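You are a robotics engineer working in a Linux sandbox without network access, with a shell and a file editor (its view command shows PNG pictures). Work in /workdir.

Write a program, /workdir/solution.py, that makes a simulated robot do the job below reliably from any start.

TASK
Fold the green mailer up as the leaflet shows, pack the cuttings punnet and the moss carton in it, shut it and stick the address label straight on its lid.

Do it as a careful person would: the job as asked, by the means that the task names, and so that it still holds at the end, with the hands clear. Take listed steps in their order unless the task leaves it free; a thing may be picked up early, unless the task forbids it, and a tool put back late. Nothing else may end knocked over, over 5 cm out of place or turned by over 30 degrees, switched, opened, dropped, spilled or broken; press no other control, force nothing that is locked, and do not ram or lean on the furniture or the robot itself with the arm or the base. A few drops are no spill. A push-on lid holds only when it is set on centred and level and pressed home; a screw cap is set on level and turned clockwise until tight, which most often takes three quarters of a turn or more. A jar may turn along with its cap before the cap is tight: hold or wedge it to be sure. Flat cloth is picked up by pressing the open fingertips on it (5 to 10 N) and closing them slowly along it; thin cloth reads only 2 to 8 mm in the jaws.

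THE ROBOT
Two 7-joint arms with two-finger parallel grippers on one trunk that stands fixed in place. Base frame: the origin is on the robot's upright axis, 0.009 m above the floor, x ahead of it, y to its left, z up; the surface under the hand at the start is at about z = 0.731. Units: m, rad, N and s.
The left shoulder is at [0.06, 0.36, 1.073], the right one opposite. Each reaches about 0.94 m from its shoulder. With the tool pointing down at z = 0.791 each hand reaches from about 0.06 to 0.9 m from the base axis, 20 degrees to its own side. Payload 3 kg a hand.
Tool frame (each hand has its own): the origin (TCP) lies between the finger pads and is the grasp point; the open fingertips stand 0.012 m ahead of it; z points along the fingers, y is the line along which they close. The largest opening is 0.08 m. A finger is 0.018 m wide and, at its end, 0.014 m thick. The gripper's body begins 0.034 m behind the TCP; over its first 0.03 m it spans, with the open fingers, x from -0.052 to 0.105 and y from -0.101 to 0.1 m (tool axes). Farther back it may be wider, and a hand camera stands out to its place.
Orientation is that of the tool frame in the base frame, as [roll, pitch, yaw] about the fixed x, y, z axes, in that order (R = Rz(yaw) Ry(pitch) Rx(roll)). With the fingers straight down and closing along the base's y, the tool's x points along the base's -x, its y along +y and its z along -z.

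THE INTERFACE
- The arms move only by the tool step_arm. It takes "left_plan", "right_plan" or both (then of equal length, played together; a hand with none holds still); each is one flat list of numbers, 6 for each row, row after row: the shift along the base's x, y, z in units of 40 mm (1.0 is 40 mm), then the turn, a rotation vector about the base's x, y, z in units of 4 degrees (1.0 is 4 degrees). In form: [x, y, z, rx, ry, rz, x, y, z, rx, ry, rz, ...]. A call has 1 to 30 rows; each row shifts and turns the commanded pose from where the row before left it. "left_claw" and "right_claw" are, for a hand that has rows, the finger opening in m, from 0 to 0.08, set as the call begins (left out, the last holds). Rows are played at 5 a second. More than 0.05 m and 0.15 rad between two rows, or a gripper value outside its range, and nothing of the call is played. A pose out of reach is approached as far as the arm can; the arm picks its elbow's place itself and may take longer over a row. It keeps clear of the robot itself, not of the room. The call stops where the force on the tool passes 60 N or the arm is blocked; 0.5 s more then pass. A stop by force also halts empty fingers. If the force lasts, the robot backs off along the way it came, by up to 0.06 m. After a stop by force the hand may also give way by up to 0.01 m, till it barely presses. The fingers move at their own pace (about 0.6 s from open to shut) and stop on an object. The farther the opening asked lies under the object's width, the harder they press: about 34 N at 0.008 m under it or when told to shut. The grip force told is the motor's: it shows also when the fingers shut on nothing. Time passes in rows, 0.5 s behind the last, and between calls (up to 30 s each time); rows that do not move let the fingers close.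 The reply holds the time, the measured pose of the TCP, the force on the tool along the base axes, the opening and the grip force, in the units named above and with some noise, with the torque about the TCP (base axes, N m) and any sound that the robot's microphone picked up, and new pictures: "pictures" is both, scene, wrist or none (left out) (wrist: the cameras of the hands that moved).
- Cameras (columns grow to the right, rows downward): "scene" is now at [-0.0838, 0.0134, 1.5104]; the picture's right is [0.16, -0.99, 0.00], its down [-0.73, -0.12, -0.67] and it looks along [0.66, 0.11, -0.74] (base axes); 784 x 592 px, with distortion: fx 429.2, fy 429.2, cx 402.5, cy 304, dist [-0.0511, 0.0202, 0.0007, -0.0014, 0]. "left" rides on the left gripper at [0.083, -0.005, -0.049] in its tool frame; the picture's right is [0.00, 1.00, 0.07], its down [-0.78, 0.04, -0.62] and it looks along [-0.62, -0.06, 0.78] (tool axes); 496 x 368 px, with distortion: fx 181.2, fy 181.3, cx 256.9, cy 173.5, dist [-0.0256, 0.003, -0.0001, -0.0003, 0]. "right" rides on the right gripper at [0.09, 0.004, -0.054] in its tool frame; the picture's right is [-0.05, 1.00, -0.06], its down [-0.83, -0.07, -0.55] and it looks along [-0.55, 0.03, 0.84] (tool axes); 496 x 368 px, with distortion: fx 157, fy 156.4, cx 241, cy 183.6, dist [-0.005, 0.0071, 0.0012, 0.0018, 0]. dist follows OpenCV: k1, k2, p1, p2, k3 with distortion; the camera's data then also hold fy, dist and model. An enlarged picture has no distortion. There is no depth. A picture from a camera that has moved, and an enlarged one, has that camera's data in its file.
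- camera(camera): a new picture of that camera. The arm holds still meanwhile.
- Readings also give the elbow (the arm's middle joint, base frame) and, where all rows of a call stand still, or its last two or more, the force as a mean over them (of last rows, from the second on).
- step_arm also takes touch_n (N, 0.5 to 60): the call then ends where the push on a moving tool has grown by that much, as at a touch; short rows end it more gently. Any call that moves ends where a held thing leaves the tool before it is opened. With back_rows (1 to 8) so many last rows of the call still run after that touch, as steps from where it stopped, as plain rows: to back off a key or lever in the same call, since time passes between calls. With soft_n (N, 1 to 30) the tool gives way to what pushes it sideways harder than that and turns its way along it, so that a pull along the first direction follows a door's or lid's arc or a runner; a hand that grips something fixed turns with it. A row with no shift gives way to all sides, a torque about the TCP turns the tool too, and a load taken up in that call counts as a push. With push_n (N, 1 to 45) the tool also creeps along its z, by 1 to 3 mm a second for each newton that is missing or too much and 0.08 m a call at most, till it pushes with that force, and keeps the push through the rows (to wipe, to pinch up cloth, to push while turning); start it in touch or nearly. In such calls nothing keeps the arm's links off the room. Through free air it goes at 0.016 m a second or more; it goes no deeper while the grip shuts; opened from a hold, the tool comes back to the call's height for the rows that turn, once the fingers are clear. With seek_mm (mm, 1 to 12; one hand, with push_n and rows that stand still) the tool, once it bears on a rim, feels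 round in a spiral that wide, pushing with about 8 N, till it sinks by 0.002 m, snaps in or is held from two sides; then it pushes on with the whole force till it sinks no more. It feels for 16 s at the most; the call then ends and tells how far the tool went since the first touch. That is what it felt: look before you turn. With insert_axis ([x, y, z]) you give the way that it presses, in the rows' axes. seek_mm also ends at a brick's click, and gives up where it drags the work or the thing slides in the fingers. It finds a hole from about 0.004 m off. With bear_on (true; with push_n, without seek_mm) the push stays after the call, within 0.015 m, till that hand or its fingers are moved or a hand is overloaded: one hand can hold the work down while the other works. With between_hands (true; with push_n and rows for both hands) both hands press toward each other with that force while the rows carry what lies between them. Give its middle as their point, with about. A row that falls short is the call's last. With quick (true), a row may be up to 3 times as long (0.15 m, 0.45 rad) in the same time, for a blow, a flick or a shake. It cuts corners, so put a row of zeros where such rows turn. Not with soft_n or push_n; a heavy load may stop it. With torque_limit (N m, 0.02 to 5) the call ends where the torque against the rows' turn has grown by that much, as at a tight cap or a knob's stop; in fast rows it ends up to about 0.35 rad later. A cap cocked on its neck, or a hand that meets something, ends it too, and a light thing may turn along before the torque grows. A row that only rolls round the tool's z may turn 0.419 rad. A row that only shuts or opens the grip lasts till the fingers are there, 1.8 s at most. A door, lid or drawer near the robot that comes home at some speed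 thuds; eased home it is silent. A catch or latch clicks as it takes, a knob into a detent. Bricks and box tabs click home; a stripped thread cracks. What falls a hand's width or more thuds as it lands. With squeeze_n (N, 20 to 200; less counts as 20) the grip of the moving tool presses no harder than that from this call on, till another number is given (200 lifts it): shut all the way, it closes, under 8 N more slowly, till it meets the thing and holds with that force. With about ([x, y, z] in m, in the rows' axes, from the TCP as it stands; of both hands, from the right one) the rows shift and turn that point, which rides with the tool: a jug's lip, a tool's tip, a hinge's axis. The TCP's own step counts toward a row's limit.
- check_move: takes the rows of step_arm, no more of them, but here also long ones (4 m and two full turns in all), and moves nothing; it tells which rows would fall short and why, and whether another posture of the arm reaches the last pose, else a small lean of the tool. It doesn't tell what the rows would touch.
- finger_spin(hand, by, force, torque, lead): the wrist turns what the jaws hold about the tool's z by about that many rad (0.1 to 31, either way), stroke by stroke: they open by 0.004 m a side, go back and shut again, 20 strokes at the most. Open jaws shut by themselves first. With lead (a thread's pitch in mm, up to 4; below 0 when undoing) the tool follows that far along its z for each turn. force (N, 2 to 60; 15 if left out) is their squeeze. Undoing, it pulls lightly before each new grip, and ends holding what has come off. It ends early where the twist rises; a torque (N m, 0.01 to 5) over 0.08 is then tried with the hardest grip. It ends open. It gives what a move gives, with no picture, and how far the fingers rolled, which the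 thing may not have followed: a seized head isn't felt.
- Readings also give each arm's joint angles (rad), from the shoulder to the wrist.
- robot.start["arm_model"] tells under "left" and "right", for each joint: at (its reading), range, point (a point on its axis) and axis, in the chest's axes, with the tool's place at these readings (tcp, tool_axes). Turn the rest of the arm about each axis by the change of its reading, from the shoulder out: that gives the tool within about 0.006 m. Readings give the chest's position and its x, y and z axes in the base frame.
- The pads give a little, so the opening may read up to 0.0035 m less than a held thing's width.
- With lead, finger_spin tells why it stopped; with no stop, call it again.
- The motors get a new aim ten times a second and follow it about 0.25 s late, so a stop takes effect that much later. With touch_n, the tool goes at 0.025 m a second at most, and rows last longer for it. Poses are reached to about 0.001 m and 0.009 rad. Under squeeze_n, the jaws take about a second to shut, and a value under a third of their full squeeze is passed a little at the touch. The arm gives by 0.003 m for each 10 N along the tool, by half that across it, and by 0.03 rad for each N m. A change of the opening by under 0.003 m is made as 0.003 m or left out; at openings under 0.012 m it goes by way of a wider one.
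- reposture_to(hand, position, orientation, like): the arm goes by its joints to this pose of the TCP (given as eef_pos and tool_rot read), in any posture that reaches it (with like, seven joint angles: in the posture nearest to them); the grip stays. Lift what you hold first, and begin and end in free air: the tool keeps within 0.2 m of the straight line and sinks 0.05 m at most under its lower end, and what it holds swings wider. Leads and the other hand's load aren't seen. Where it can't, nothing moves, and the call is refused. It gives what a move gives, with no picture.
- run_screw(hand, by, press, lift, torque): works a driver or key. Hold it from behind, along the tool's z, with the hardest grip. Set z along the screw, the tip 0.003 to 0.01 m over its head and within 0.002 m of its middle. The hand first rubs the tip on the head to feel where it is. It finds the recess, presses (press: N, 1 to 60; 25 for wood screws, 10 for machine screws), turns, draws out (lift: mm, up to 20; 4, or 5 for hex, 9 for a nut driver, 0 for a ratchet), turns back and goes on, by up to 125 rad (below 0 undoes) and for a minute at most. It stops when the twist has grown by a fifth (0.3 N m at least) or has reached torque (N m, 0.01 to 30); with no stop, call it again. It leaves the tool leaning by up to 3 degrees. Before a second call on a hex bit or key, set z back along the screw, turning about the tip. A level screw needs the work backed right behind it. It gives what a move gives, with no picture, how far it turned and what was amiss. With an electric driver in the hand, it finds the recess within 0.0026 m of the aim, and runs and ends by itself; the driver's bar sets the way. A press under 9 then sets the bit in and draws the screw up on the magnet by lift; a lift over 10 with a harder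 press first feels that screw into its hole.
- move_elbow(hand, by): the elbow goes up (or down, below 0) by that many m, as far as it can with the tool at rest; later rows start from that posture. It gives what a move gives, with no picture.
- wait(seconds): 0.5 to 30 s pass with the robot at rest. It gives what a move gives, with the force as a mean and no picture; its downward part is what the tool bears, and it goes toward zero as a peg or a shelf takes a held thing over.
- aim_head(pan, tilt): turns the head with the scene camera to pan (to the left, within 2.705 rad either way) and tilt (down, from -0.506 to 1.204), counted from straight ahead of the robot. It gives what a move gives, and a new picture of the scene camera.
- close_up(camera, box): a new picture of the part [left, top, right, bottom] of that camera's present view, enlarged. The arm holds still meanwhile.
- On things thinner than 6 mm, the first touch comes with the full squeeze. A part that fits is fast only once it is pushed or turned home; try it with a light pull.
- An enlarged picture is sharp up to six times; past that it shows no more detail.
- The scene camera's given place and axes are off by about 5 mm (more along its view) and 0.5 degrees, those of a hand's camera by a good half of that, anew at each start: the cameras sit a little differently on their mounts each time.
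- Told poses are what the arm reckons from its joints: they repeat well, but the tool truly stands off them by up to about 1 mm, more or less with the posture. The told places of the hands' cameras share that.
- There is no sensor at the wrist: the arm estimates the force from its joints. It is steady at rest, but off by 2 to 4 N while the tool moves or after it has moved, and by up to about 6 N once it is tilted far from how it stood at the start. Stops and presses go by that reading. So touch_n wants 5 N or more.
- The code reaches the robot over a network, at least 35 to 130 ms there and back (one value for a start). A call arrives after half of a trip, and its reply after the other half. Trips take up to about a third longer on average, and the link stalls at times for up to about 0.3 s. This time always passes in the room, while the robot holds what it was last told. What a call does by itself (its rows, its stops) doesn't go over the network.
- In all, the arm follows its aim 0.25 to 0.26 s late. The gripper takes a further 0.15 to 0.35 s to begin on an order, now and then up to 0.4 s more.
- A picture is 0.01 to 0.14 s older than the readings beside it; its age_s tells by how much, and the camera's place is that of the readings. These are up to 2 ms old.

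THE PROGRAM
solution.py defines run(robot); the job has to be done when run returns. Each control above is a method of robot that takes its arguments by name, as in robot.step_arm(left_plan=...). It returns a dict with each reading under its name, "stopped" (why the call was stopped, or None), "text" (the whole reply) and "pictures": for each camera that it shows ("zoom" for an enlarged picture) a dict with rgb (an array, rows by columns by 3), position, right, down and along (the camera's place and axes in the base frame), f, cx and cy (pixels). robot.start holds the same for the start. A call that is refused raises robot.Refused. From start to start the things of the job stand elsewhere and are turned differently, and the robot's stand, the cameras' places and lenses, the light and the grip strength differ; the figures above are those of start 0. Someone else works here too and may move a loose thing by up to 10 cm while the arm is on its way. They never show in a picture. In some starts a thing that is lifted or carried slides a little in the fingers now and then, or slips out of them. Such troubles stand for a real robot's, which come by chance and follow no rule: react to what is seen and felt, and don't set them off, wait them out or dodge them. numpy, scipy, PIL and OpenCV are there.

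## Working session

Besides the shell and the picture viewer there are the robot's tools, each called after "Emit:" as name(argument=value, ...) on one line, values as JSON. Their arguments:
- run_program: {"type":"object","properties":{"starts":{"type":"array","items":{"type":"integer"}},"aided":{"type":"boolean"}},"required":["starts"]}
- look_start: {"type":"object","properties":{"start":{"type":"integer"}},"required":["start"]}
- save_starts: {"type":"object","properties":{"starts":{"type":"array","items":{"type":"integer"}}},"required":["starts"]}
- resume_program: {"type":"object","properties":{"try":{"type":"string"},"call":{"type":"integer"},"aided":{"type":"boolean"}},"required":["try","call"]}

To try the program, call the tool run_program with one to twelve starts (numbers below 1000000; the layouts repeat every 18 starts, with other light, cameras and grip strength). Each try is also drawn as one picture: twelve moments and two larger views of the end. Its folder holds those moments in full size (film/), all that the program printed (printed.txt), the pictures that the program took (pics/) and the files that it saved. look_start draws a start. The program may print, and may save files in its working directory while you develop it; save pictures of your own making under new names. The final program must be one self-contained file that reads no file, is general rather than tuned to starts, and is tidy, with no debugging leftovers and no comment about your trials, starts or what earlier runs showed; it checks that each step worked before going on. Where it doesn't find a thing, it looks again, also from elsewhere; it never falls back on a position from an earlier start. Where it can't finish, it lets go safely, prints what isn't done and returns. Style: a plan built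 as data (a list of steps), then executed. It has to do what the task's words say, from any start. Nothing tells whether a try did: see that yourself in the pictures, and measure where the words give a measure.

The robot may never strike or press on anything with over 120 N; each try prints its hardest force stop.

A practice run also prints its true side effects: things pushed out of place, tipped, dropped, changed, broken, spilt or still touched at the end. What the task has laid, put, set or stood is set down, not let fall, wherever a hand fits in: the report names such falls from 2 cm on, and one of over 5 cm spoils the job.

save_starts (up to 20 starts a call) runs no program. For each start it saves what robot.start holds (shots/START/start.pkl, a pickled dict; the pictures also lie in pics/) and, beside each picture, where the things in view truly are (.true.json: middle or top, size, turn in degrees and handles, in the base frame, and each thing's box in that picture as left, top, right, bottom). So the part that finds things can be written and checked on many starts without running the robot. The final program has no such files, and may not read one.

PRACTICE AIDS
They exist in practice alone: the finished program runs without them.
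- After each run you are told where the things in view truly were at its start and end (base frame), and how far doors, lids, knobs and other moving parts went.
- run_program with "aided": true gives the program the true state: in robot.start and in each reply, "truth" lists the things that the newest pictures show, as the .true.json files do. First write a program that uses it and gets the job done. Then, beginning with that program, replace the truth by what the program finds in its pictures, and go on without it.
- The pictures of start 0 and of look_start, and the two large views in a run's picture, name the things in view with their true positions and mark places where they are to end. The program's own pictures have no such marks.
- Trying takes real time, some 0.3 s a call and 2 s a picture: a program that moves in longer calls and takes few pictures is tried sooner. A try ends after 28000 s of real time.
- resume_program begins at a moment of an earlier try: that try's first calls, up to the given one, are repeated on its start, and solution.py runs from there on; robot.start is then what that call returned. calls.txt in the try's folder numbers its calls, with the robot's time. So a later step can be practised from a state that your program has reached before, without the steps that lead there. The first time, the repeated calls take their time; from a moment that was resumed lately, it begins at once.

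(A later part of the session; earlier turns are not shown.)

```bash
cd /workdir && cat src/f_plan.py && cat src/d_job.py
```

```text
# ---------------------------------------------------------------- the plan

# A step: what it is called, what does it with which arguments, and how which hand holds the mailer meanwhile.
Step = namedtuple('Step', 'name action arguments hold', defaults=[(), ()])
PLAN = [
    Step('find the things', survey),
    Step('choose where to work', choose_places),
    Step('make room at the punnet', make_room, ['punnet']),
    Step('make room at the carton', make_room, ['carton']),
    Step('bring the mailer to the edge', bring_to_edge),
    Step('tune the cameras', tune_cameras),
    Step('crease the front and back walls', crease_walls, ['right'], (hold_base, 'left')),
    Step('put the creased mailer in place', put_back, ['right'], (hold_flap, 'right')),
    Step('raise the back wall', raise_wall, ['left', 'back wall'], (hold_flap, 'right')),
    Step('raise the front wall', raise_wall, ['right', 'front wall'], (hold_flap, 'left')),
    Step('put the walled mailer in place', put_back, ['left'], (hold_flap, 'left')),
    Step('fold the right ears in', fold_ears, ['right'], (hold_flap, 'left')),
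    Step('fold the left ears in', fold_ears, ['left'], (hold_flap, 'right')),
    Step('set the back wall upright', right_back_wall, ['left'], (hold_flap, 'right')),
    Step('roll the right wall in', roll_side, ['right'], (hold_front, 'left')),
    Step('roll the left wall in', roll_side, ['left'], (hold_front, 'right')),
    Step('fold the left wing', fold_wing, ['left'], (hold_front, 'right')),
    Step('put the box in place', put_back, ['right'], (hold_front, 'right')),
    Step('fold the right wing', fold_wing, ['right'], (hold_end, 'left')),
    Step('draw the box near', draw_near, ['left']),
    Step('fold the tuck flap', open_lid, ['right'], (hold_end, 'left')),
    Step('pack the punnet', pack, ['right', 'punnet'], (hold_end, 'left')),
    Step('pack the carton', pack, ['right', 'carton'], (hold_end, 'left')),
    Step('shut the lid', shut_lid, ['right']),
    Step('set the box clear', set_clear, ['left']),
    Step('stick the label on', stick_label, ['left']),
    Step('press the label down', press_label, ['left']),
]
TRIES = 4


def withdraw(job):
    """Lets go of the mailer with the working hand, then with the holding one, and takes both out of the way.

    Before the folding has begun they go straight up, since the room beside the mailer is not known then.
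    """
    hands = (OTHER[job.hold[1]], job.hold[1]) if job.hold else HANDS
    low = [hand for hand in hands if job.box and job.box.local(job.arms.aim[hand][0])[2] < 240]
    moves = [job.let_go, job.park] if job.hold or job.angles['front wall'] > 20 else [job.let_go]
    job.hold = None
    for move, hand in [*itertools.product(moves, low), *itertools.product([job.stand_aside], hands)]:
        try:
            move(hand)
        except (Trouble, job.robot.Refused) as trouble:
            print('The %s hand is hindered: %s' % (hand, trouble))


def attempt(job, step):
    """Does the step. After a mishap the hands withdraw and begin it again, more slowly."""
    job.arms.pace = 1
    for mishaps in range(TRIES):
        try:
            if mishaps and step.hold and hold_end not in step.hold:
                recover(job, *step.hold)
            job.take_hold(*step.hold)
            step.action(job, *step.arguments)
            return True
        except (Trouble, job.robot.Refused) as trouble:
            print('Could not %s: %s' % (step.name, trouble))
            job.arms.pace = 0.35
            withdraw(job)
    return False


def run(robot):
    job = Job(robot)
    for index, step in enumerate(PLAN):
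        if not attempt(job, step):
            print('Not done: ' + ', '.join(left.name for left in PLAN[index:]) + '.')
            return
    job.stand_aside(*HANDS)
    print('The mailer is folded, packed, shut and labelled.')


# ---------------------------------------------------------------- the state of the job

FINGER = 13.3
FRONT = -90
LONG_CREASES = ('front wall', 'back wall', 'lid', 'tuck flap')
SHOULDER = {'left': Frame([60, 360, 1073], 0), 'right': Frame([60, -360, 1073], 0)}
EASY_REACH = 750
WITHIN_REACH = Frame([560, 0, 735], 0), (340, 640)


def outward(hand):
    """The azimuth of the mailer's end on this hand's side."""
    return 90 - 90 * SIDE[hand]


def relaxed(hand, place, axes):
    """The upright pose nearest to this one in which the arm is not stretched."""
    out = (place - SHOULDER[hand].origin) * [1, 1, 0]
    return place - max(0, np.linalg.norm(out) - EASY_REACH) * unit(out), upright(hand, axes)


class Job:
    """What is known of the table, of the things on it, of the mailer's creases and of how a hand holds the mailer."""

    def __init__(self, robot):
        self.robot, self.arms, self.eyes = robot, Arms(robot, robot.start), Eyes(robot)
        self.box = self.bench = self.station = self.packing = self.hold = None
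        self.angles = dict.fromkeys(list(PANELS)[1:], 0.0)
        self.places = {}

    def shapes(self, *names):
        return [(self.places[name], outline) for name in names for outline, _ in LOOKS[name].shapes]

    def stretch(self, hand):
        """How much this hand has to lean toward its shoulder to reach the mailer, from 0 to 1."""
        return np.interp(gap(self.box, SHOULDER[hand]), [660, 760], [0, 1])

    def park(self, hand, camera=None, jaws=None):
        """Takes the hand up and out to its own side of the mailer, upright, and rolls it there for what it does next."""
        arms, box = self.arms, self.box
        x, y, z = box.local(arms.aim[hand][0])
        out = relaxed(hand, box.world([SIDE[hand] * max(SIDE[hand] * x, 250), y, max(z, 150)]), arms.aim[hand][1])
        arms.go(hand, raised(arms.aim[hand], max(0, 110 - z)), out)
        goal = box.pose(SIDE[hand] * 250, 0, 150, tool(outward(hand) if camera is None else camera))
        arms.go(hand, *arms.flight(hand, goal), jaws=jaws)
        arms.untwist(hand)

    def stand_aside(self, *hands):
        """Lifts the hands out of each other's way and out of the scene camera's view of the table."""
        for hand in hands:
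            place, axes = self.arms.aim[hand]
            self.arms.go(hand, relaxed(hand, vec(*place[:2], max(place[2], 1000)), axes))
            self.arms.go(hand, *self.arms.flight(hand, (vec(500, -SIDE[hand] * 440, 1110), tool(180))), jaws=80)
            self.arms.untwist(hand)

    def let_go(self, hand):
        """Opens the fingers if they may be on the card, and draws them back."""
        arms = self.arms
        if 1 < arms.opening(hand) and (arms.opening(hand) < 20 or arms.readings[hand + '_grasp_force'] > 5):
            arms.grip(hand, min(arms.opening(hand) + 25, 80))
        clear = raised(arms.pose(hand), 5)
        arms.go(hand, clear, backed(clear, 42), speed=STEADY)

    def take_hold(self, how=None, hand=None):
        """Has this hand hold the mailer in this way, or no hand at all."""
        if self.hold and self.hold != (how, hand):
            holder, self.hold = self.hold[1], None
            self.let_go(holder)
        if how and not self.hold:
            how(self, hand)
            self.hold = how, hand

    def views(self, area):
        """Pictures of the area: from the head as it stands, from the head turned to it, and from a hand above it."""
        yield self.eyes.take('scene')
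        x, y, z = area.origin - self.eyes.take('scene').place
        self.robot.aim_head(pan=float(np.arctan2(y, x)), tilt=float(min(np.arctan2(-z, np.hypot(x, y)), 1.2)))
        yield self.eyes.take('scene')
        hand = 'left' if area.origin[1] >= 0 else 'right'
        self.stand_aside(*HANDS)
        self.arms.go(hand, *self.arms.flight(hand, (area.origin + [-60, 0, 330], tool(180))))
        picture = self.eyes.take(hand)
        self.stand_aside(hand)
        yield picture

    def search(self, name, area, extent):
        for picture in self.views(area):
            place = self.eyes.find(picture, name, area, extent)
            if place:
                return place
        raise Trouble('the %s is nowhere to be seen' % name)

    def search_table(self, name):
        self.places[name] = self.search(name, self.bench.frame.moved(600, 180), (400, 175))

    def look(self, worked=None, states=({},)):
        """Measures the mailer's place and creases.

        worked gives the range in which to seek each crease that was just bent, and states the ways in which
        several creases may stand together.
        """
        eyes, pictures = self.eyes, [self.eyes.take(camera) for camera in CAMERAS]
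        box, angles = self.box, dict(self.angles)
        for stride in (0, 20):
            for step in (stride, stride / 2, stride / 4) if stride else ():
                steps = np.arange(-6, 7) * step
                for moves in (grid(steps, steps).reshape(-1, 2), np.outer(steps, [0, 0, 0, 1 / 3])):
                    box = max((box.moved(*move) for move in moves), key=lambda frame: eyes.cover(pictures, frame, angles))
            angles = max(({**angles, **state} for state in states), key=lambda bends: eyes.cover(pictures, box, bends))
            for crease, ends in 2 * list((worked or {}).items()):
                angles = max(({**angles, crease: angle} for angle in sweep(*ends, 3)),
                             key=lambda bends: eyes.cover(pictures, box, bends) + eyes.cut(pictures, box, bends, crease))
            leeway = {'frame': (6, 6, 0.01, 3), **{crease: 1.5 + abs(angle) / 30 for crease, angle in angles.items()}}
            frame, fitted, agreement = eyes.fit(pictures, box, angles, leeway)
            if agreement > 0.4:
                self.box, self.angles = frame, {**angles, **{crease: fitted[crease] for crease in LONG_CREASES}}
                return
        raise Trouble('the mailer does not look as it should')

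    def check(self, crease, least, most=180):
        if not least <= self.angles[crease] <= most:
            raise Trouble('the %s stands at %.0f degrees' % (crease, self.angles[crease]))


# ---------------------------------------------------------------- getting ready

ITEMS = ('punnet', 'carton')
BLANK = rim(*[panel[3] for panel in PANELS.values()])
OPEN_BOX = [oblong(-92, 92, -56, 56), oblong(-82, 82, 0, 175)]
OPEN_FINGERS = rim(oblong(-11, 11, -54, 54))


def survey(job):
    """Finds the mailer, feels the table's height through it, and maps the table with what stands on it."""
    arms, eyes = job.arms, job.eyes
    job.stand_aside(*HANDS)
    box = job.search('mailer', *WITHIN_REACH)
    pictures = [eyes.take('scene')]
    box, _, _ = eyes.fit(pictures, box, job.angles, {'frame': (20, 20, 5, 3)})
    for camera in (215, 35):
        arms.go('left', *arms.flight('left', (box.world([0, 30, 170]), tool(camera))))
        pictures.append(eyes.take('left'))
    box, _, _ = eyes.fit(pictures, box, job.angles, {'frame': (20, 20, 15, 3)})
    arms.go('left', (box.world([0, 30, 18]), tool(camera)), jaws=40)
    box = Frame([*box.origin[:2], arms.touch_down('left', 35)[0][2] - CARD], box.yaw)
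    job.stand_aside('left')
    job.box, _, agreement = eyes.fit(pictures, box, job.angles, {'frame': (10, 10, 0.01, 2)}, calibrate=True)
    if agreement < 0.5:
        raise Trouble('the pictures of the flat mailer do not agree')
    table = eyes.table(pictures[0], job.box.world([0, 40, 0]))
    job.places = {name: job.search(name, table.moved(650, 180), (350, 175)) for name in ('feeder', *ITEMS)}
    job.bench = Bench(eyes, eyes.take('scene'), table, {'mailer': job.box, **job.places})


def choose_places(job):
    """Picks where to fold, with the front wall over the table's edge, and where to pack, within the right hand's reach."""
    bench = job.bench
    high, low = bench.clearance(job.shapes('feeder')), bench.clearance(job.shapes('feeder', *ITEMS))
    presses, low_reach, open_box = oblong(-162, 162, -42, 42), rim(*LOW_REACH), rim(*OPEN_BOX)

    def merit(frame):
        overhang = 114.5 - bench.inset(frame, [(62, 0)])[0]
        cramp = min(gap(frame.moved(x, -45), SHOULDER['left']) for x in (-70, -160, -250))
        stretch = gap(frame.moved(80, -20), SHOULDER['right'])
        musts = high(frame, HIGH_REACH) - 12, bench.inset(frame, presses).min() - 16, overhang - 24, 775 - stretch
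        return (10 * np.minimum(musts, 0).sum() + 2 * min(cramp, 320) + 0.4 * min(low(frame, low_reach), 8)
                - 0.3 * max(stretch, 590) - abs(frame.yaw - bench.frame.yaw) - 0.5 * abs(overhang - 38))

    job.station = job.packing = max((bench.frame.moved(x, y, 0, yaw) for x in range(165, 340, 5)
                                     for y in range(64, 104, 4) for yaw in range(-10, 6, 2)), key=merit)
    while gap(job.packing, SHOULDER['right']) > 690:
        further = job.packing.moved(5)
        if high(further, open_box) < 15 or bench.inset(further, OPEN_BOX[0]).min() < -15:
            break
        job.packing = further


def best_grip(room, place, rolls, offsets):
    """Where on a thing (x, y, z, yaw in its frame) the right hand has most room for its body; the first roll is preferred."""
    def merit(grip):
        hand = place.moved(*grip)
        strain = abs(hand.yaw - ROLL_MIDDLE['right'])
        return (min(room(hand, HAND_BODY), 16) - abs(grip[0]) / 5 - abs(wrapped(grip[3] - rolls[0], 0, 180)) / 10
                - strain / 100 - 10 * max(0, strain - ROLL_RANGE))

    return max(((x, 0, 0, wrapped(place.yaw + roll + flip, ROLL_MIDDLE['right']) - place.yaw)
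                for x in offsets for roll in rolls for flip in (0, 180)), key=merit)


def grasp_frame(room, place):
    return place.moved(*best_grip(room, place, [0], range(-20, 21, 5)))


def hover(job, name, over):
    """Brings the right hand above the thing till its camera shows the thing there; over gives the hand's frame."""
    arms = job.arms
    for _ in range(5):
        expected = job.places[name]
        above = over(expected).pose(0, 0, 100, tool(0))
        arms.go('right', raised(arms.aim['right'], max(0, above[0][2] - arms.aim['right'][0][2])), jaws=76)
        arms.go('right', *arms.flight('right', above))
        found = job.eyes.find(job.eyes.take('right'), name, expected, (120, 120))
        if found is None:
            job.stand_aside('right')
            job.search_table(name)
        else:
            job.places[name] = found
            if gap(found, expected) < 15:
                return found
    raise Trouble('the %s is not where it was seen' % name)


def slide(job, hand, frames, height, press, jaws):
    """Presses the open fingertips on a flat thing of this height and takes it through these frames, or till it sticks."""
    arms, room = job.arms, job.bench.clearance(job.shapes('feeder'))

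    def touching(frame):
        """Close by the feeder, the hand leans away from it."""
        lean = np.interp(room(frame, HAND_BODY), [-8, 4], [-18, 0]) * np.sign(frame.local(job.places['feeder'].origin)[0])
        return frame.pose(0, 0, height + 9 * abs(heading(lean)[1]), tool(0, lean))

    poses = [touching(frame) for frame in frames]
    arms.go(hand, *arms.flight(hand, frames[0].pose(0, 0, 120, tool(0))), raised(poses[0], 50), jaws=jaws)
    arms.go(hand, raised(poses[0], 8), speed=STEADY)
    depth = poses[0][0][2] - arms.touch_down(hand, 20)[0][2] + press
    arms.go(hand, raised(poses[0], -depth), speed=SLOW)
    arms.go(hand, *[raised(pose, -depth) for pose in poses], speed=STEADY / 2, touch_n=5 + 5 * press)
    arms.go(hand, raised(arms.aim[hand], 55), speed=STEADY)
    arms.go(hand, frames[-1].pose(0, 0, 130, tool(0)))


def make_room(job, name, flat=True):
    """Slides the thing to the nearest place that is open to the hand, and out of the folding's way while the mailer is flat."""
    bench, outline = job.bench, rim(LOOKS[name].shapes[0][0])
    feeder, others = job.shapes('feeder'), job.shapes('feeder', *(set(ITEMS) - {name}))
    box = [(job.packing if flat else job.box, part) for part in OPEN_BOX]
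    high_now = high_later = bench.clearance(feeder + box)
    low_now = low_later = beside = bench.clearance(others + box)
    if flat:
        high_now, beside = bench.clearance(feeder), bench.clearance(others)
        low_now = bench.clearance(others + [(job.box, panel[3]) for panel in PANELS.values()])
        low_later = bench.clearance(others + box + [(job.station, part) for part in LOW_REACH])

    def room(place):
        grasp = grasp_frame(high_later, place)
        return min(high_later(grasp, HAND_BODY) - 6, beside(grasp, OPEN_FINGERS), low_later(place, outline),
                   bench.inset(place, outline).min() + 10)

    def pressing(place):
        return best_grip(high_now, place, *(([90, 0], [0]) if flat else ([90, 0, 45, 135], [0, -25, 25])))

    def toll(place, grip):
        hand = place.moved(*grip)
        tight = min(low_now(place, outline), high_now(hand, HAND_BODY), bench.inset(place, outline).min() + 10)
        return max(0, 10 - tight) + max(0, abs(hand.yaw - ROLL_MIDDLE['right']) - ROLL_RANGE)

    for _ in range(7):
        if room(job.places[name]) >= 0:
            return
        start = hover(job, name, lambda place: place.moved(*pressing(place)))
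        grip = pressing(start)
        places = route(start, lambda place: toll(place, grip), lambda place: 10 - room(place), 10, 5)
        jaws = 56 if abs(heading(grip[3])[1]) > 0.9 and not grip[0] else 14
        slide(job, 'right', [place.moved(*grip) for place in places], LOOKS[name].height, 3, jaws)
        job.places[name] = places[-1]
        hover(job, name, lambda place: place.moved(*pressing(place)))
    raise Trouble('the %s does not slide out of the way' % name)


def bring_to_edge(job):
    """Turns and slides the flat mailer to the folding place, stroke by stroke, pressing on one of its outer walls."""
    arms, bench, station = job.arms, job.bench, job.station
    high, low = bench.clearance(job.shapes('feeder')), bench.clearance(job.shapes('feeder', *ITEMS))

    def toll(frame, grip):
        hand = frame.moved(*grip)
        tight = min(low(frame, BLANK), high(hand, HAND_BODY) - 5, bench.inset(hand, OPEN_FINGERS).min())
        return max(0, 15 - tight) + max(0, -30 - bench.inset(frame, BLANK).min()) / 50

    def find_again():
        try:
            job.look()
        except Trouble:
            job.stand_aside('left')
            job.box = job.search('mailer', job.box, (300, 300))

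    job.stand_aside('right')
    for _ in range(20):
        box, by = job.box, wrapped(station.yaw - job.box.yaw)
        if astray(box, station) < 6:
            return
        x = min((-120, 120), key=lambda wall: abs(bench.frame.local(box.world([wall, 0, 0]))[1] - 160) + wall / 20)
        grip = x, 0, 0, wrapped(box.yaw, ROLL_MIDDLE['left'] - np.clip(by / 2, -30, 30), 180) - box.yaw
        arms.go('left', *arms.flight('left', box.moved(*grip).pose(0, 0, 130, tool(0))))
        find_again()
        if astray(job.box, box) > 8:
            continue
        places = route(box, lambda frame: toll(frame, grip), lambda frame: 1.3 * (astray(frame, station) - 18), 15, 6)
        hands = [place.moved(*grip) for place in (*places, Frame(station.origin, wrapped(station.yaw, places[-1].yaw)))]
        stroke = list(itertools.takewhile(
            lambda hand: abs(hand.yaw - ROLL_MIDDLE['left']) <= ROLL_RANGE and abs(hand.yaw - hands[0].yaw) <= 65, hands))
        slide(job, 'left', stroke, CARD, 6, 72)
        job.box = stroke[-1].moved(yaw=-grip[3]).moved(-x)
        find_again()
    raise Trouble('the flat mailer does not follow the fingers')


def tune_cameras(job):
    """Measures how the cameras sit, from views of the flat mailer at the folding place."""
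    arms, eyes, pictures = job.arms, job.eyes, []
    for camera in (35, 125, 215):
        arms.go('left', *arms.flight('left', (job.box.world([0, 30, 150]), tool(camera))), jaws=80)
        pictures.append(eyes.take('left'))
    job.stand_aside('left')
    pictures.append(eyes.take('scene'))
    for hand, camera in (('left', None), ('right', FRONT), ('right', None)):
        job.park(hand, camera)
        pictures.append(eyes.take(hand))
    errors = dict(eyes.errors)
    box, _, agreement = eyes.fit(pictures, job.box, job.angles, {'frame': (10, 10, 0.01, 2)}, calibrate=True)
    if agreement < 0.6:
        eyes.errors = errors
        raise Trouble('the pictures of the flat mailer do not agree')
    job.box = box
```

```bash
cd /workdir && cat src/a_motion.py && cat src/b_vision.py
```

```text
"""Fold the mailer, pack the punnet and the carton in it, shut it and label it.

Lengths are in mm and angles in degrees; the robot's own units appear only where it is called.
The mailer's frame has its origin under the middle of the base, x to the right and y toward the lid.
A hand's pose is the middle of its fingertips' ends, with the tool's axes.
"""
import heapq
import itertools
import re
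from collections import namedtuple

import cv2
import numpy as np
from scipy import ndimage
from scipy.optimize import least_squares
from scipy.spatial.transform import Rotation

HANDS = ('left', 'right')
SIDE = {'left': -1, 'right': 1}
OTHER = {'left': 'right', 'right': 'left'}
ROLL_MIDDLE, ROLL_RANGE = {'left': 125, 'right': -100}, 120
TIP_AHEAD = 12.0
FAST, STEADY, SLOW = 220, 60, 15


class Trouble(Exception):
    """A step did not have the effect that it should have."""


# ---------------------------------------------------------------- geometry

def vec(*values):
    return np.array(values, float)


def unit(v):
    return np.asarray(v, float) / np.linalg.norm(v)


def heading(angle):
    return vec(np.cos(np.radians(angle)), np.sin(np.radians(angle)))


def azimuth(v):
    return np.degrees(np.arctan2(v[1], v[0]))


def wrapped(angle, middle=0, period=360):
    return (angle - middle + period / 2) % period + middle - period / 2


def turn(axis, angle):
    return Rotation.from_euler(axis, angle, degrees=True).as_matrix()


def spin(vector):
    return cv2.Rodrigues(np.radians(vec(*vector)))[0]


def spin_of(matrix):
    return Rotation.from_matrix(matrix).as_rotvec(degrees=True)


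def sweep(first, last, step=6):
    return np.linspace(first, last, int(abs(last - first) / step) + 2)


def tool(camera, lean_x=0, lean_y=0):
    """Axes of a tool that points down, its camera at this azimuth and its wrist leaning toward +x and +y."""
    return turn('x', -lean_y) @ turn('y', lean_x) @ turn('z', camera) @ np.diag([1.0, -1.0, -1.0])


def upright(hand, axes):
    """The same tool with its lean taken out, as far as the wrist can roll."""
    camera = azimuth(Rotation.align_vectors([[0, 0, -1]], [axes[:, 2]])[0].apply(axes[:, 0].copy()))
    return tool(ROLL_MIDDLE[hand] + np.clip(wrapped(camera - ROLL_MIDDLE[hand], -40 * SIDE[hand]), -ROLL_RANGE, ROLL_RANGE))


def shifted(pose, by):
    return pose[0] + by, pose[1]


def raised(pose, by):
    return shifted(pose, vec(0, 0, by))


def backed(pose, by):
    return shifted(pose, -by * pose[1][:, 2])


class Frame:
    """A level frame."""

    def __init__(self, origin, yaw):
        self.origin, self.yaw = np.array(origin, float), float(yaw)
        self.axes = turn('z', self.yaw)

    def world(self, points):
        return self.origin + np.asarray(points, float) @ self.axes.T

    def local(self, points):
        return (np.asarray(points, float) - self.origin) @ self.axes

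    def pose(self, x, y, z, axes):
        return self.world([x, y, z]), self.axes @ axes

    def moved(self, x=0, y=0, z=0, yaw=0):
        return Frame(self.world([x, y, z]), self.yaw + yaw)


# ---------------------------------------------------------------- the arms

class Arms:
    """Moves the hands through poses and keeps track of where they are aimed."""

    def __init__(self, robot, readings):
        self.robot, self.readings = robot, readings
        self.heard, self.pace = '', 1
        self.resync()

    def resync(self):
        self.aim = {hand: self.pose(hand) for hand in HANDS}

    def pose(self, hand):
        axes = Rotation.from_euler('xyz', self.readings[hand + '_tool_rot']).as_matrix()
        return 1000 * vec(*self.readings[hand + '_eef_pos']) + TIP_AHEAD * axes[:, 2], axes

    def opening(self, hand):
        return 1000 * self.readings[hand + '_opening']

    def wait(self, seconds):
        self.readings = self.robot.wait(seconds=seconds)

    def rows(self, paths, speed):
        """Cuts the hands' paths into rows, so that they pass their poses together."""
        poses = {hand: [self.aim[hand]] for hand in paths}
        row_length, row_turn = min(speed, FAST * self.pace) / 5, 8 * self.pace
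        for i in range(max(map(len, paths.values()))):
            legs = {}
            for hand, path in paths.items():
                (place, axes), goal = poses[hand][-1], path[min(i, len(path) - 1)]
                legs[hand] = place, axes, goal[0] - place, spin_of(goal[1] @ axes.T)
            count = max(max(np.linalg.norm(shift) / row_length, np.linalg.norm(twist) / row_turn, 0.1)
                        for _, _, shift, twist in legs.values())
            for part in np.linspace(0, 1, int(np.ceil(count - 1e-6)) + 1)[1:]:
                for hand, (place, axes, shift, twist) in legs.items():
                    poses[hand].append((place + part * shift, spin(part * twist) @ axes))
        return poses

    def move(self, paths, speed=FAST, jaws=None, carrying=False, **options):
        """Plays the paths. Tells whether a touch ended them; any stop also ends the other hand's press."""
        while any(paths.values()):
            poses = self.rows(paths, speed)
            call = {hand + '_claw': opening / 1000 for hand, opening in (jaws or {}).items()}
            for hand in paths:
                part = [backed(pose, TIP_AHEAD) for pose in poses[hand][:31]]
                call[hand + '_plan'] = [float(value) for a, b in zip(part, part[1:])
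                                        for value in (*(b[0] - a[0]) / 40, *spin_of(b[1] @ a[1].T) / 4)]
            self.readings = self.robot.step_arm(**call, **options)
            self.aim.update({hand: poses[hand][:31][-1] for hand in paths})
            stop, text, played = self.readings['stopped'], self.readings['text'], 31
            self.heard += text + '\n'
            if stop:
                self.resync()
                if 'left the tool' in stop and not carrying:
                    row = re.search(r'row (\d+)', stop)
                    played = int(row.group(1)) if row else len(part) - 1
                elif 'touch_n' in options and 'limit' not in stop and 'left the tool' not in stop:
                    return True
                else:
                    raise Trouble(stop)
            short = re.search(r'(\w+) hand out of reach.*?\(row (\d+): (.*?); short by (\S+) m and (\S+) rad', text)
            if short:
                hand, row, reason, metres, radians = short.groups()
                played = int(row) + 1
                self.aim.update({each: poses[each][played - 1] for each in paths}, **{hand: self.pose(hand)})
                if float(metres) > 0.008 or float(radians) > 0.08:
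                    raise Trouble('the %s hand falls short, as %s' % (hand, reason))
            paths = {hand: poses[hand][played:] for hand in paths}
        return False

    def go(self, hand, *path, speed=FAST, jaws=None, **options):
        return self.move({hand: path}, speed, None if jaws is None else {hand: jaws}, **options)

    def grip(self, hand, opening, **options):
        self.go(hand, *[self.aim[hand]] * 4, jaws=opening, **options)
        return self.opening(hand)

    def flight(self, hand, goal):
        """A straight path between upright poses on which the wrist rolls the way round that its joint allows."""
        ends = [np.r_[place, wrapped(azimuth(axes[:, 0]), ROLL_MIDDLE[hand])] for place, axes in (self.aim[hand], goal)]
        change = ends[1] - ends[0]
        count = int(max(np.linalg.norm(change[:3]) / 43, abs(change[3]) / 7.9)) + 2
        return [(end[:3], tool(end[3])) for end in np.linspace(*ends, count)[1:]]

    def untwist(self, hand):
        """Brings the elbow back over the line from the shoulder to the hand, if it has wandered off."""
        joints = vec(*self.readings[hand + '_joint angles'])
        if abs(joints[2]) > 0.7 or abs(joints[4]) > 0.7:
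            like = [joints[0] + joints[2], 0.2, 0, joints[3], 0, 0.7, joints[6] + joints[4]]
            place, axes = backed(self.aim[hand], TIP_AHEAD)
            self.readings = self.robot.reposture_to(hand=hand, position=(place / 1000).tolist(), like=like,
                                                    orientation=Rotation.from_matrix(axes).as_euler('xyz').tolist())
            self.aim[hand] = self.pose(hand)

    def touch_down(self, hand, depth):
        """Lowers the hand till it touches something, and gives its pose there."""
        if not self.go(hand, raised(self.aim[hand], -depth), speed=10, touch_n=6):
            raise Trouble('the %s hand felt nothing under it' % hand)
        return self.pose(hand)


# ---------------------------------------------------------------- the things

CARD = 3.0
HALF_DEPTH, HALF_LENGTH, WALL = 51.5, 88.0, 63.0
EAR_HINGE, WING_HINGE, LID, TUCK, SIDE_FLAP = 84.5, 76.0, 99.0, 57.5, 130.7


def oblong(x0, x1, y0, y1):
    return vec((x0, y0), (x1, y0), (x1, y1), (x0, y1))


def disc(x, y, radius):
    return (x, y) + radius * heading(np.arange(0, 360, 30)).T


def along(outline, spacing):
    """Points spread along a closed outline, and the outline's direction at each."""
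    points, ways = [], []
    for a, b in zip(outline, np.roll(outline, -1, axis=0)):
        count = int(np.linalg.norm(b - a) / spacing) + 1
        points += [a + (b - a) * (i + 0.5) / count for i in range(count)]
        ways += [unit(b - a)] * count
    return np.array(points), np.array(ways)


def level(points, z=0):
    return np.insert(np.asarray(points, float), 2, z, axis=-1)


def die_cut():
    """The flat mailer. Each panel has the panel it hangs on, a point and the axis of its crease, and its outline."""
    panels = {
        'base': (None, None, None, oblong(-88, 88, -51.5, 51.5)),
        'front wall': ('base', (0, -51.5), (-1, 0), oblong(-85.5, 85.5, -114.5, -51.5)),
        'back wall': ('base', (0, 51.5), (1, 0), oblong(-85.5, 85.5, 51.5, 114.5)),
        'lid': ('back wall', (0, 114.5), (1, 0), oblong(-78, 78, 114.5, 213.5)),
        'tuck flap': ('lid', (0, 213.5), (1, 0), vec((-73, 213.5), (73, 213.5), (73, 251), (67, 265), (53, 271),
                                                     (-53, 271), (-67, 265), (-73, 251)))}
    ear = vec((85.5, 54.5), (128, 54.5), (132, 58.5), (132, 97), (108, 111.5), (85.5, 113))
    wing = vec((78, 117), (85, 118), (100, 125), (120, 144), (131, 160), (131, 189.5), (78, 208))
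    inner = vec((158, -48.7), (218.7, -46.3), (218.7, 46.3), (158, 48.7))
    for end, side in SIDE.items():
        for name, parent, crease, outline in (('front ear', 'front wall', EAR_HINGE, ear * [1, -1]),
                                              ('back ear', 'back wall', EAR_HINGE, ear),
                                              ('outer wall', 'base', 88, oblong(88, 151, -53, 53)),
                                              ('wall top', end + ' outer wall', 151, oblong(151, 158, -49, 49)),
                                              ('inner wall', end + ' wall top', 158, inner),
                                              ('lid wing', 'lid', WING_HINGE, wing)):
            panels[end + ' ' + name] = parent, (side * crease, 0), (0, -side), outline * [side, 1]
    return panels


def folded(angles):
    """For each panel, the turn and the shift that take it from the flat mailer to where these creases put it."""
    poses = {'base': (np.eye(3), vec(0, 0, CARD / 2))}
    for name, (parent, point, axis, _) in list(PANELS.items())[1:]:
        axes = poses[parent][0] @ spin(vec(*axis, 0) * angles[name])
        poses[name] = axes, poses[parent][1] + (poses[parent][0] - axes) @ vec(*point, 0)
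    return poses


PANELS = die_cut()
RIMS = {name: along(panel[3], 7) for name, panel in PANELS.items()}

# A thing from above: its height, the height of its marks, the grain in which it is sought, its coloured shapes,
# of which the first is its outline, and the turn after which that outline is the same again.
Look = namedtuple('Look', 'height marks grain shapes period', defaults=[180])
DARK_GREEN = vec(55, 70, 65)
PRINT = [(oblong(-26, 26, -38, 38), (220, 215, 210)), (oblong(-21, 21, 25, 34), (130, 128, 125)),
         (oblong(-19, 19, -31, -14), (140, 138, 135))]
LOOKS = {
    'mailer': Look(CARD, CARD, 8, [(panel[3], (50, 100, 65)) for panel in PANELS.values()], 360),
    'punnet': Look(22, 11, 3, [(oblong(-57.5, 57.5, -23, 23), (145, 142, 140)), (disc(-37, 0, 14), (70, 100, 65)),
                               (disc(0, 0, 14), (85, 75, 95)), (disc(37, 0, 14), (90, 62, 62))]),
    'carton': Look(17, 17, 3, [(oblong(-50, 50, -20, 20), (170, 125, 90)), (oblong(-44, 44, -16, 16), (215, 205, 185)),
                               (oblong(-38, 38, -2, 12), (95, 125, 90)), (oblong(-26, 26, -12, -6), (155, 145, 130))]),
    'feeder': Look(75, 75, 3, [(oblong(-60, 60, -14, 104), (55, 58, 68)), (oblong(-46, 46, -15, -7), (165, 165, 165)),
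                               *PRINT], 360),
    'label': Look(0, 0, 2, PRINT)}
CAMERAS = ('scene', 'left', 'right')
MOUNT_LEEWAY = [7] * 3 + [0.7] * 3 + ([3.5] * 3 + [0.4] * 3) * 2
LIKENESS = 0.3
TABLE_THICKNESS = 25


# ---------------------------------------------------------------- seeing

class Picture:
    """A camera's picture. Its mount error is a shift and a turn in the camera's own axes."""

    def __init__(self, camera, data):
        self.camera, self.data = camera, data
        self.rgb = np.asarray(data['rgb'], np.float32)
        self.place = 1000 * vec(*data['position'])
        self.axes = vec(data['right'], data['down'], data['along'])
        red, green, blue = cv2.split(cv2.GaussianBlur(self.rgb, (0, 0), 0.6))
        self.green = (green - 0.7 * red - 0.3 * blue) / (green + 12)

    def project(self, points, error):
        data = self.data
        local = ((points - self.place) @ self.axes.T - error[:3]) @ spin(error[3:])
        x, y = np.moveaxis(np.clip(local[..., :2] / np.maximum(local[..., 2:], 1), -2.2, 2.2), -1, 0)
        k1, k2, p1, p2, k3 = data.get('dist', np.zeros(5))
        r2 = x * x + y * y
        bulge = 1 + r2 * (k1 + r2 * (k2 + r2 * k3))
        x, y = x * bulge + 2 * p1 * x * y + p2 * (r2 + 2 * x * x), y * bulge + 2 * p2 * x * y + p1 * (r2 + 2 * y * y)
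        return np.stack([data['cx'] + data['f'] * x, data['cy'] + data.get('fy', data['f']) * y], axis=-1)


def sample(image, pixels, beyond=0):
    return cv2.remap(image, pixels.astype(np.float32), None, cv2.INTER_LINEAR, borderValue=[beyond] * 4)


def grid(xs, ys):
    return np.stack(np.meshgrid(xs, ys), axis=-1)


def tones(rgb):
    """Brightness and two hues, on scales in which the light only adds a constant."""
    red, green, blue = np.moveaxis(np.log(rgb + 10), -1, 0)
    return np.stack([green, 2 * (green - red), 2 * (blue - green)], axis=-1).astype(np.float32)


def bareness(rgb, ground):
    """How well the hue matches the bare table's, from 0 to 1."""
    hue = tones(ground)[1:]
    return 1 - np.minimum(np.linalg.norm(tones(rgb)[..., 1:] - hue, axis=-1) / (0.1 + np.linalg.norm(hue) / 2), 1)


def paint(image, outline, colour):
    cv2.fillPoly(image, [np.round(16 * outline).astype(np.int32)], np.ravel(colour).tolist(), shift=4)


def drawing(look, ground, light, grain):
    """How the thing should look on this ground, and where the drawing's first pixel lies in the thing's frame."""
    corners = np.vstack([outline for outline, _ in look.shapes])
    first = corners.min(axis=0) - 3 * look.grain
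    width, height = ((corners.max(axis=0) + 3 * look.grain - first) / grain + 1).astype(int)
    image = np.full((3 * height, 3 * width, 3), ground, np.float32)
    for outline, colour in look.shapes:
        paint(image, 3 * (outline - first) / grain + 1, np.minimum(light * vec(*colour), 255))
    return cv2.GaussianBlur(image, (0, 0), 2)[1::3, 1::3], first


class Eyes:
    """Finds things in pictures, and learns how the cameras sit on their mounts."""

    def __init__(self, robot):
        self.robot = robot
        self.errors = {camera: np.zeros(6) for camera in CAMERAS}

    def take(self, camera):
        return Picture(camera, self.robot.camera(camera=camera)['pictures'][camera])

    def close_up(self, frame, radius):
        """An enlarged picture of the scene camera around this frame."""
        whole = self.take('scene')
        pixels = whole.project(frame.world(level(disc(0, 0, radius))), self.errors['scene'])
        pixels = np.clip(pixels, 0, whole.green.shape[::-1]).astype(int)
        box = [*pixels.min(axis=0).tolist(), *pixels.max(axis=0).tolist()]
        return Picture('scene', self.robot.close_up(camera='scene', box=box)['pictures']['zoom'])

    def top_view(self, picture, frame, points, z=0):
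        return sample(picture.rgb, picture.project(frame.world(level(points, z)), self.errors[picture.camera]))

    def ground(self, picture, near):
        """The table's colour around this place: it is the warmest that covers much of it."""
        around = self.top_view(picture, Frame(near, 0), grid(*[np.arange(-240, 240, 8)] * 2)).reshape(-1, 3)
        around = around[around.min(axis=1) > 0]
        if len(around) < 200:
            raise Trouble('the %s camera does not show the place' % picture.camera)
        warmth = around[:, 0] / around[:, 2]
        return np.median(around[warmth >= np.percentile(warmth, 65)], axis=0)

    def find(self, picture, name, area, extent, on_table=True):
        """The thing's frame, no farther than this (x, y) from the area's origin, or None where nothing looks like it."""
        look = LOOKS[name]
        ground = self.ground(picture, area.origin) if on_table else DARK_GREEN
        light = ground.mean() / 130 if on_table else 1

        def match(template, first, grain, frame, span):
            ends = first + grain * (vec(*template.shape[1::-1]) - 0.5) + span
            points = grid(*[np.arange(a - span, b, grain) for a, b in zip(first, ends)])
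            view = self.top_view(picture, frame, points, look.marks)
            view = tones(cv2.GaussianBlur(np.where(view > 0, view, ground), (0, 0), 0.6))
            view[::2] += 0.02
            scores = cv2.matchTemplate(view, tones(template), cv2.TM_CCOEFF_NORMED)
            places = frame.world(level(points[:scores.shape[0], :scores.shape[1]] - first))
            scores[(np.abs(area.local(places)[..., :2]) > extent).any(axis=2)] = -1
            return scores.max(), Frame(places.reshape(-1, 3)[scores.argmax()], frame.yaw)

        best = area
        for grain, span, turns in ((look.grain, np.hypot(*extent), np.arange(0, 360, 10)),
                                   (look.grain / 3, 14, np.arange(-7, 8))):
            template, first = drawing(look, ground, light, grain)
            score, best = max((match(template, first, grain, best.moved(yaw=by), span) for by in turns),
                              key=lambda found: found[0])
        return Frame(best.origin, wrapped(best.yaw, area.yaw, look.period)) if score > LIKENESS else None

    def rode_along(self, before, after, frame, points):
        """Whether what lay at these points has moved with the camera between two pictures rather than stayed."""
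        first = before.project(frame.world(level(points)), self.errors[before.camera])
        views = sample(before.rgb, first), sample(after.rgb, first), self.top_view(after, frame, points)
        _, riding, staying = np.corrcoef([(view - view.mean(axis=(0, 1))).ravel() for view in views])[0]
        return riding > max(staying, 0.5)

    def faces(self, picture, box, angles):
        """For each panel, the height of the face that the camera sees, and that face's outline in the picture."""
        eye, faces = box.local(picture.place), {}
        for name, (axes, shift) in folded(angles).items():
            z = np.sign((eye - shift) @ axes[:, 2]) * CARD / 2
            corners = box.world(level(PANELS[name][3], z) @ axes.T + shift)
            faces[name] = z, picture.project(corners, self.errors[picture.camera])
        return faces

    def shadow(self, picture, faces, scale):
        mask = np.zeros(scale * np.array(picture.green.shape), np.uint8)
        for _, outline in faces.values():
            paint(mask, scale * outline, 255)
        return mask

    def cover(self, pictures, box, angles):
        """How much green the mailer would cover if it stood and were folded like this, less what else it would."""
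        masks = [self.shadow(picture, self.faces(picture, box, angles), 1) > 0 for picture in pictures]
        return sum(np.clip(picture.green[mask] - 0.12, -0.06, 0.12).sum() for picture, mask in zip(pictures, masks))

    def border(self, picture, box, pose, name, z):
        """Where the points along a panel's outline lie in the picture, and the direction across the outline at each."""
        (points, ways), (axes, shift), error = RIMS[name], pose, self.errors[picture.camera]
        pixels, ahead = (picture.project(box.world(level(p, z) @ axes.T + shift), error) for p in (points, points + ways))
        across = (ahead - pixels)[:, ::-1] * [1, -1]
        return pixels, across / (np.linalg.norm(across, axis=1, keepdims=True) + 1e-9)

    def cut(self, pictures, box, angles, name):
        """How plainly this panel's brown cut edge would show against green on both sides of it."""
        borders = [self.border(picture, box, folded(angles)[name], name, 0) for picture in pictures]
        green = np.vstack([sample(picture.green, pixels[:, None] + vec(-4, 4, 0)[:, None] * across[:, None])
                           for picture, (pixels, across) in zip(pictures, borders)])
        return 60 * np.clip(green[:, :2].min(axis=1, initial=0.25) - green[:, 2], 0, 0.2).sum()

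    def edges(self, picture, box, angles, reach):
        """Pairs points of the mailer's expected contour with the nearest places where the green ends."""
        faces, poses = self.faces(picture, box, angles), folded(angles)
        mask, steps, pairs = self.shadow(picture, faces, 3), np.arange(-reach - 2, reach + 2.1, 0.25), {}
        for name, (z, outline) in faces.items():
            pixels, out = self.border(picture, box, poses[name], name, z)
            out *= np.sign(cv2.contourArea(outline.astype(np.float32), True))
            covered = sample(mask, 3 * (pixels[:, None] + vec(-2.5, 1, 2, 4)[:, None] * out[:, None])) > 127
            green = sample(picture.green, pixels[:, None] + steps[:, None] * out[:, None], np.nan)
            inner, outer = green[:, :-16], green[:, 16:]
            fall = np.where((inner > 0.15) & (outer < 0.13), green[:, 5:-11] - green[:, 11:-5], 0)
            peak = np.argmax(fall * (1 - 0.4 * (steps[8:-8] / reach) ** 4), axis=1)
            good = covered[:, 0] & ~covered[:, 1:].any(axis=1) & (fall.max(axis=1) > 0.05)
            if good.any():
                pairs[name] = level(RIMS[name][0][good], z), (pixels + steps[8 + peak, None] * out)[good], out[good]
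        return pairs

    def fit(self, pictures, box, angles, leeway, calibrate=False):
        """Fits the mailer's frame and creases to its contour; leeway tells how far x, y, z, yaw and creases may be off.

        Gives the frame, the angles and the share of the contour points seen that agree with them.
        """
        creases, errors = [name for name in angles if name in leeway], dict(self.errors)
        spread = vec(*leeway['frame'], *(leeway[name] for name in creases), *(MOUNT_LEEWAY if calibrate else []))

        def moved(change):
            change = change * spread
            if calibrate:
                self.errors = {c: errors[c] + by for c, by in zip(CAMERAS, change[-18:].reshape(3, 6))}
            return box.moved(*change[:4]), {**angles, **{name: angles[name] + by for name, by in zip(creases, change[4:])}}

        def misses(change, found):
            frame, bends = moved(change)
            poses, parts = folded(bends), [[]]
            for picture, pairs in zip(pictures, found):
                if pairs:
                    points = np.vstack([pair[0] @ poses[name][0].T + poses[name][1] for name, pair in pairs.items()])
                    pixels, out = (np.vstack([pair[i] for pair in pairs.values()]) for i in (1, 2))
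                    expected = picture.project(frame.world(points), self.errors[picture.camera])
                    parts.append(((expected - pixels) * out).sum(axis=1))
            return np.concatenate(parts)

        def costs(change, found, scale):
            miss = misses(change, found)
            return np.r_[np.sign(miss) * np.sqrt(np.log1p((miss / scale) ** 2)), change]

        change = np.zeros(len(spread))
        for reach in (10, 6, 3, 2):
            found = [self.edges(picture, *moved(change), reach) for picture in pictures]
            change = least_squares(costs, change, args=(found, reach / 3), max_nfev=8).x
        left = np.abs(misses(change, [self.edges(picture, *moved(change), 10) for picture in pictures]))
        return (*moved(change), np.sum(left < 1.2) / (len(left) + 40))

    def table(self, picture, near):
        """The frame of the table's front left corner, from the lines along which its hue begins."""
        ground = self.ground(picture, near)

        def beginning(frame, points, places):
            view = self.top_view(picture, frame, points)
            match = bareness(view, ground) * np.minimum(view[..., 0] / ground[0], 0.8) ** 2
            hidden = ndimage.maximum_filter((view.min(axis=2) <= 0) | (view[..., 1] > 1.2 * view[..., 0]), (9, 1))
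            rise = np.ma.diff(np.ma.array(match, mask=hidden), axis=0).filled(0).mean(axis=1)
            return (*max(zip(ndimage.gaussian_filter1d(rise, 2), places)), frame.yaw)

        frame = Frame(near, -90)
        for ys, turns in ((np.arange(-420, 0, 3), np.arange(-30, 30)), (np.arange(-30, 30), np.arange(-2, 2, 0.2))):
            points = grid(np.arange(-150, 750, 6), ys)
            _, front, yaw = max(beginning(frame.moved(yaw=by), points, ys) for by in turns)
            frame = Frame(frame.origin, yaw).moved(0, front)
        xs, eye = np.arange(-480, -60, 3), frame.local(picture.place)
        left = beginning(frame, grid(xs, np.arange(50, 450, 6)).swapaxes(0, 1), xs)[1]
        return frame.moved(left, -TABLE_THICKNESS * eye[1] / eye[2])
```

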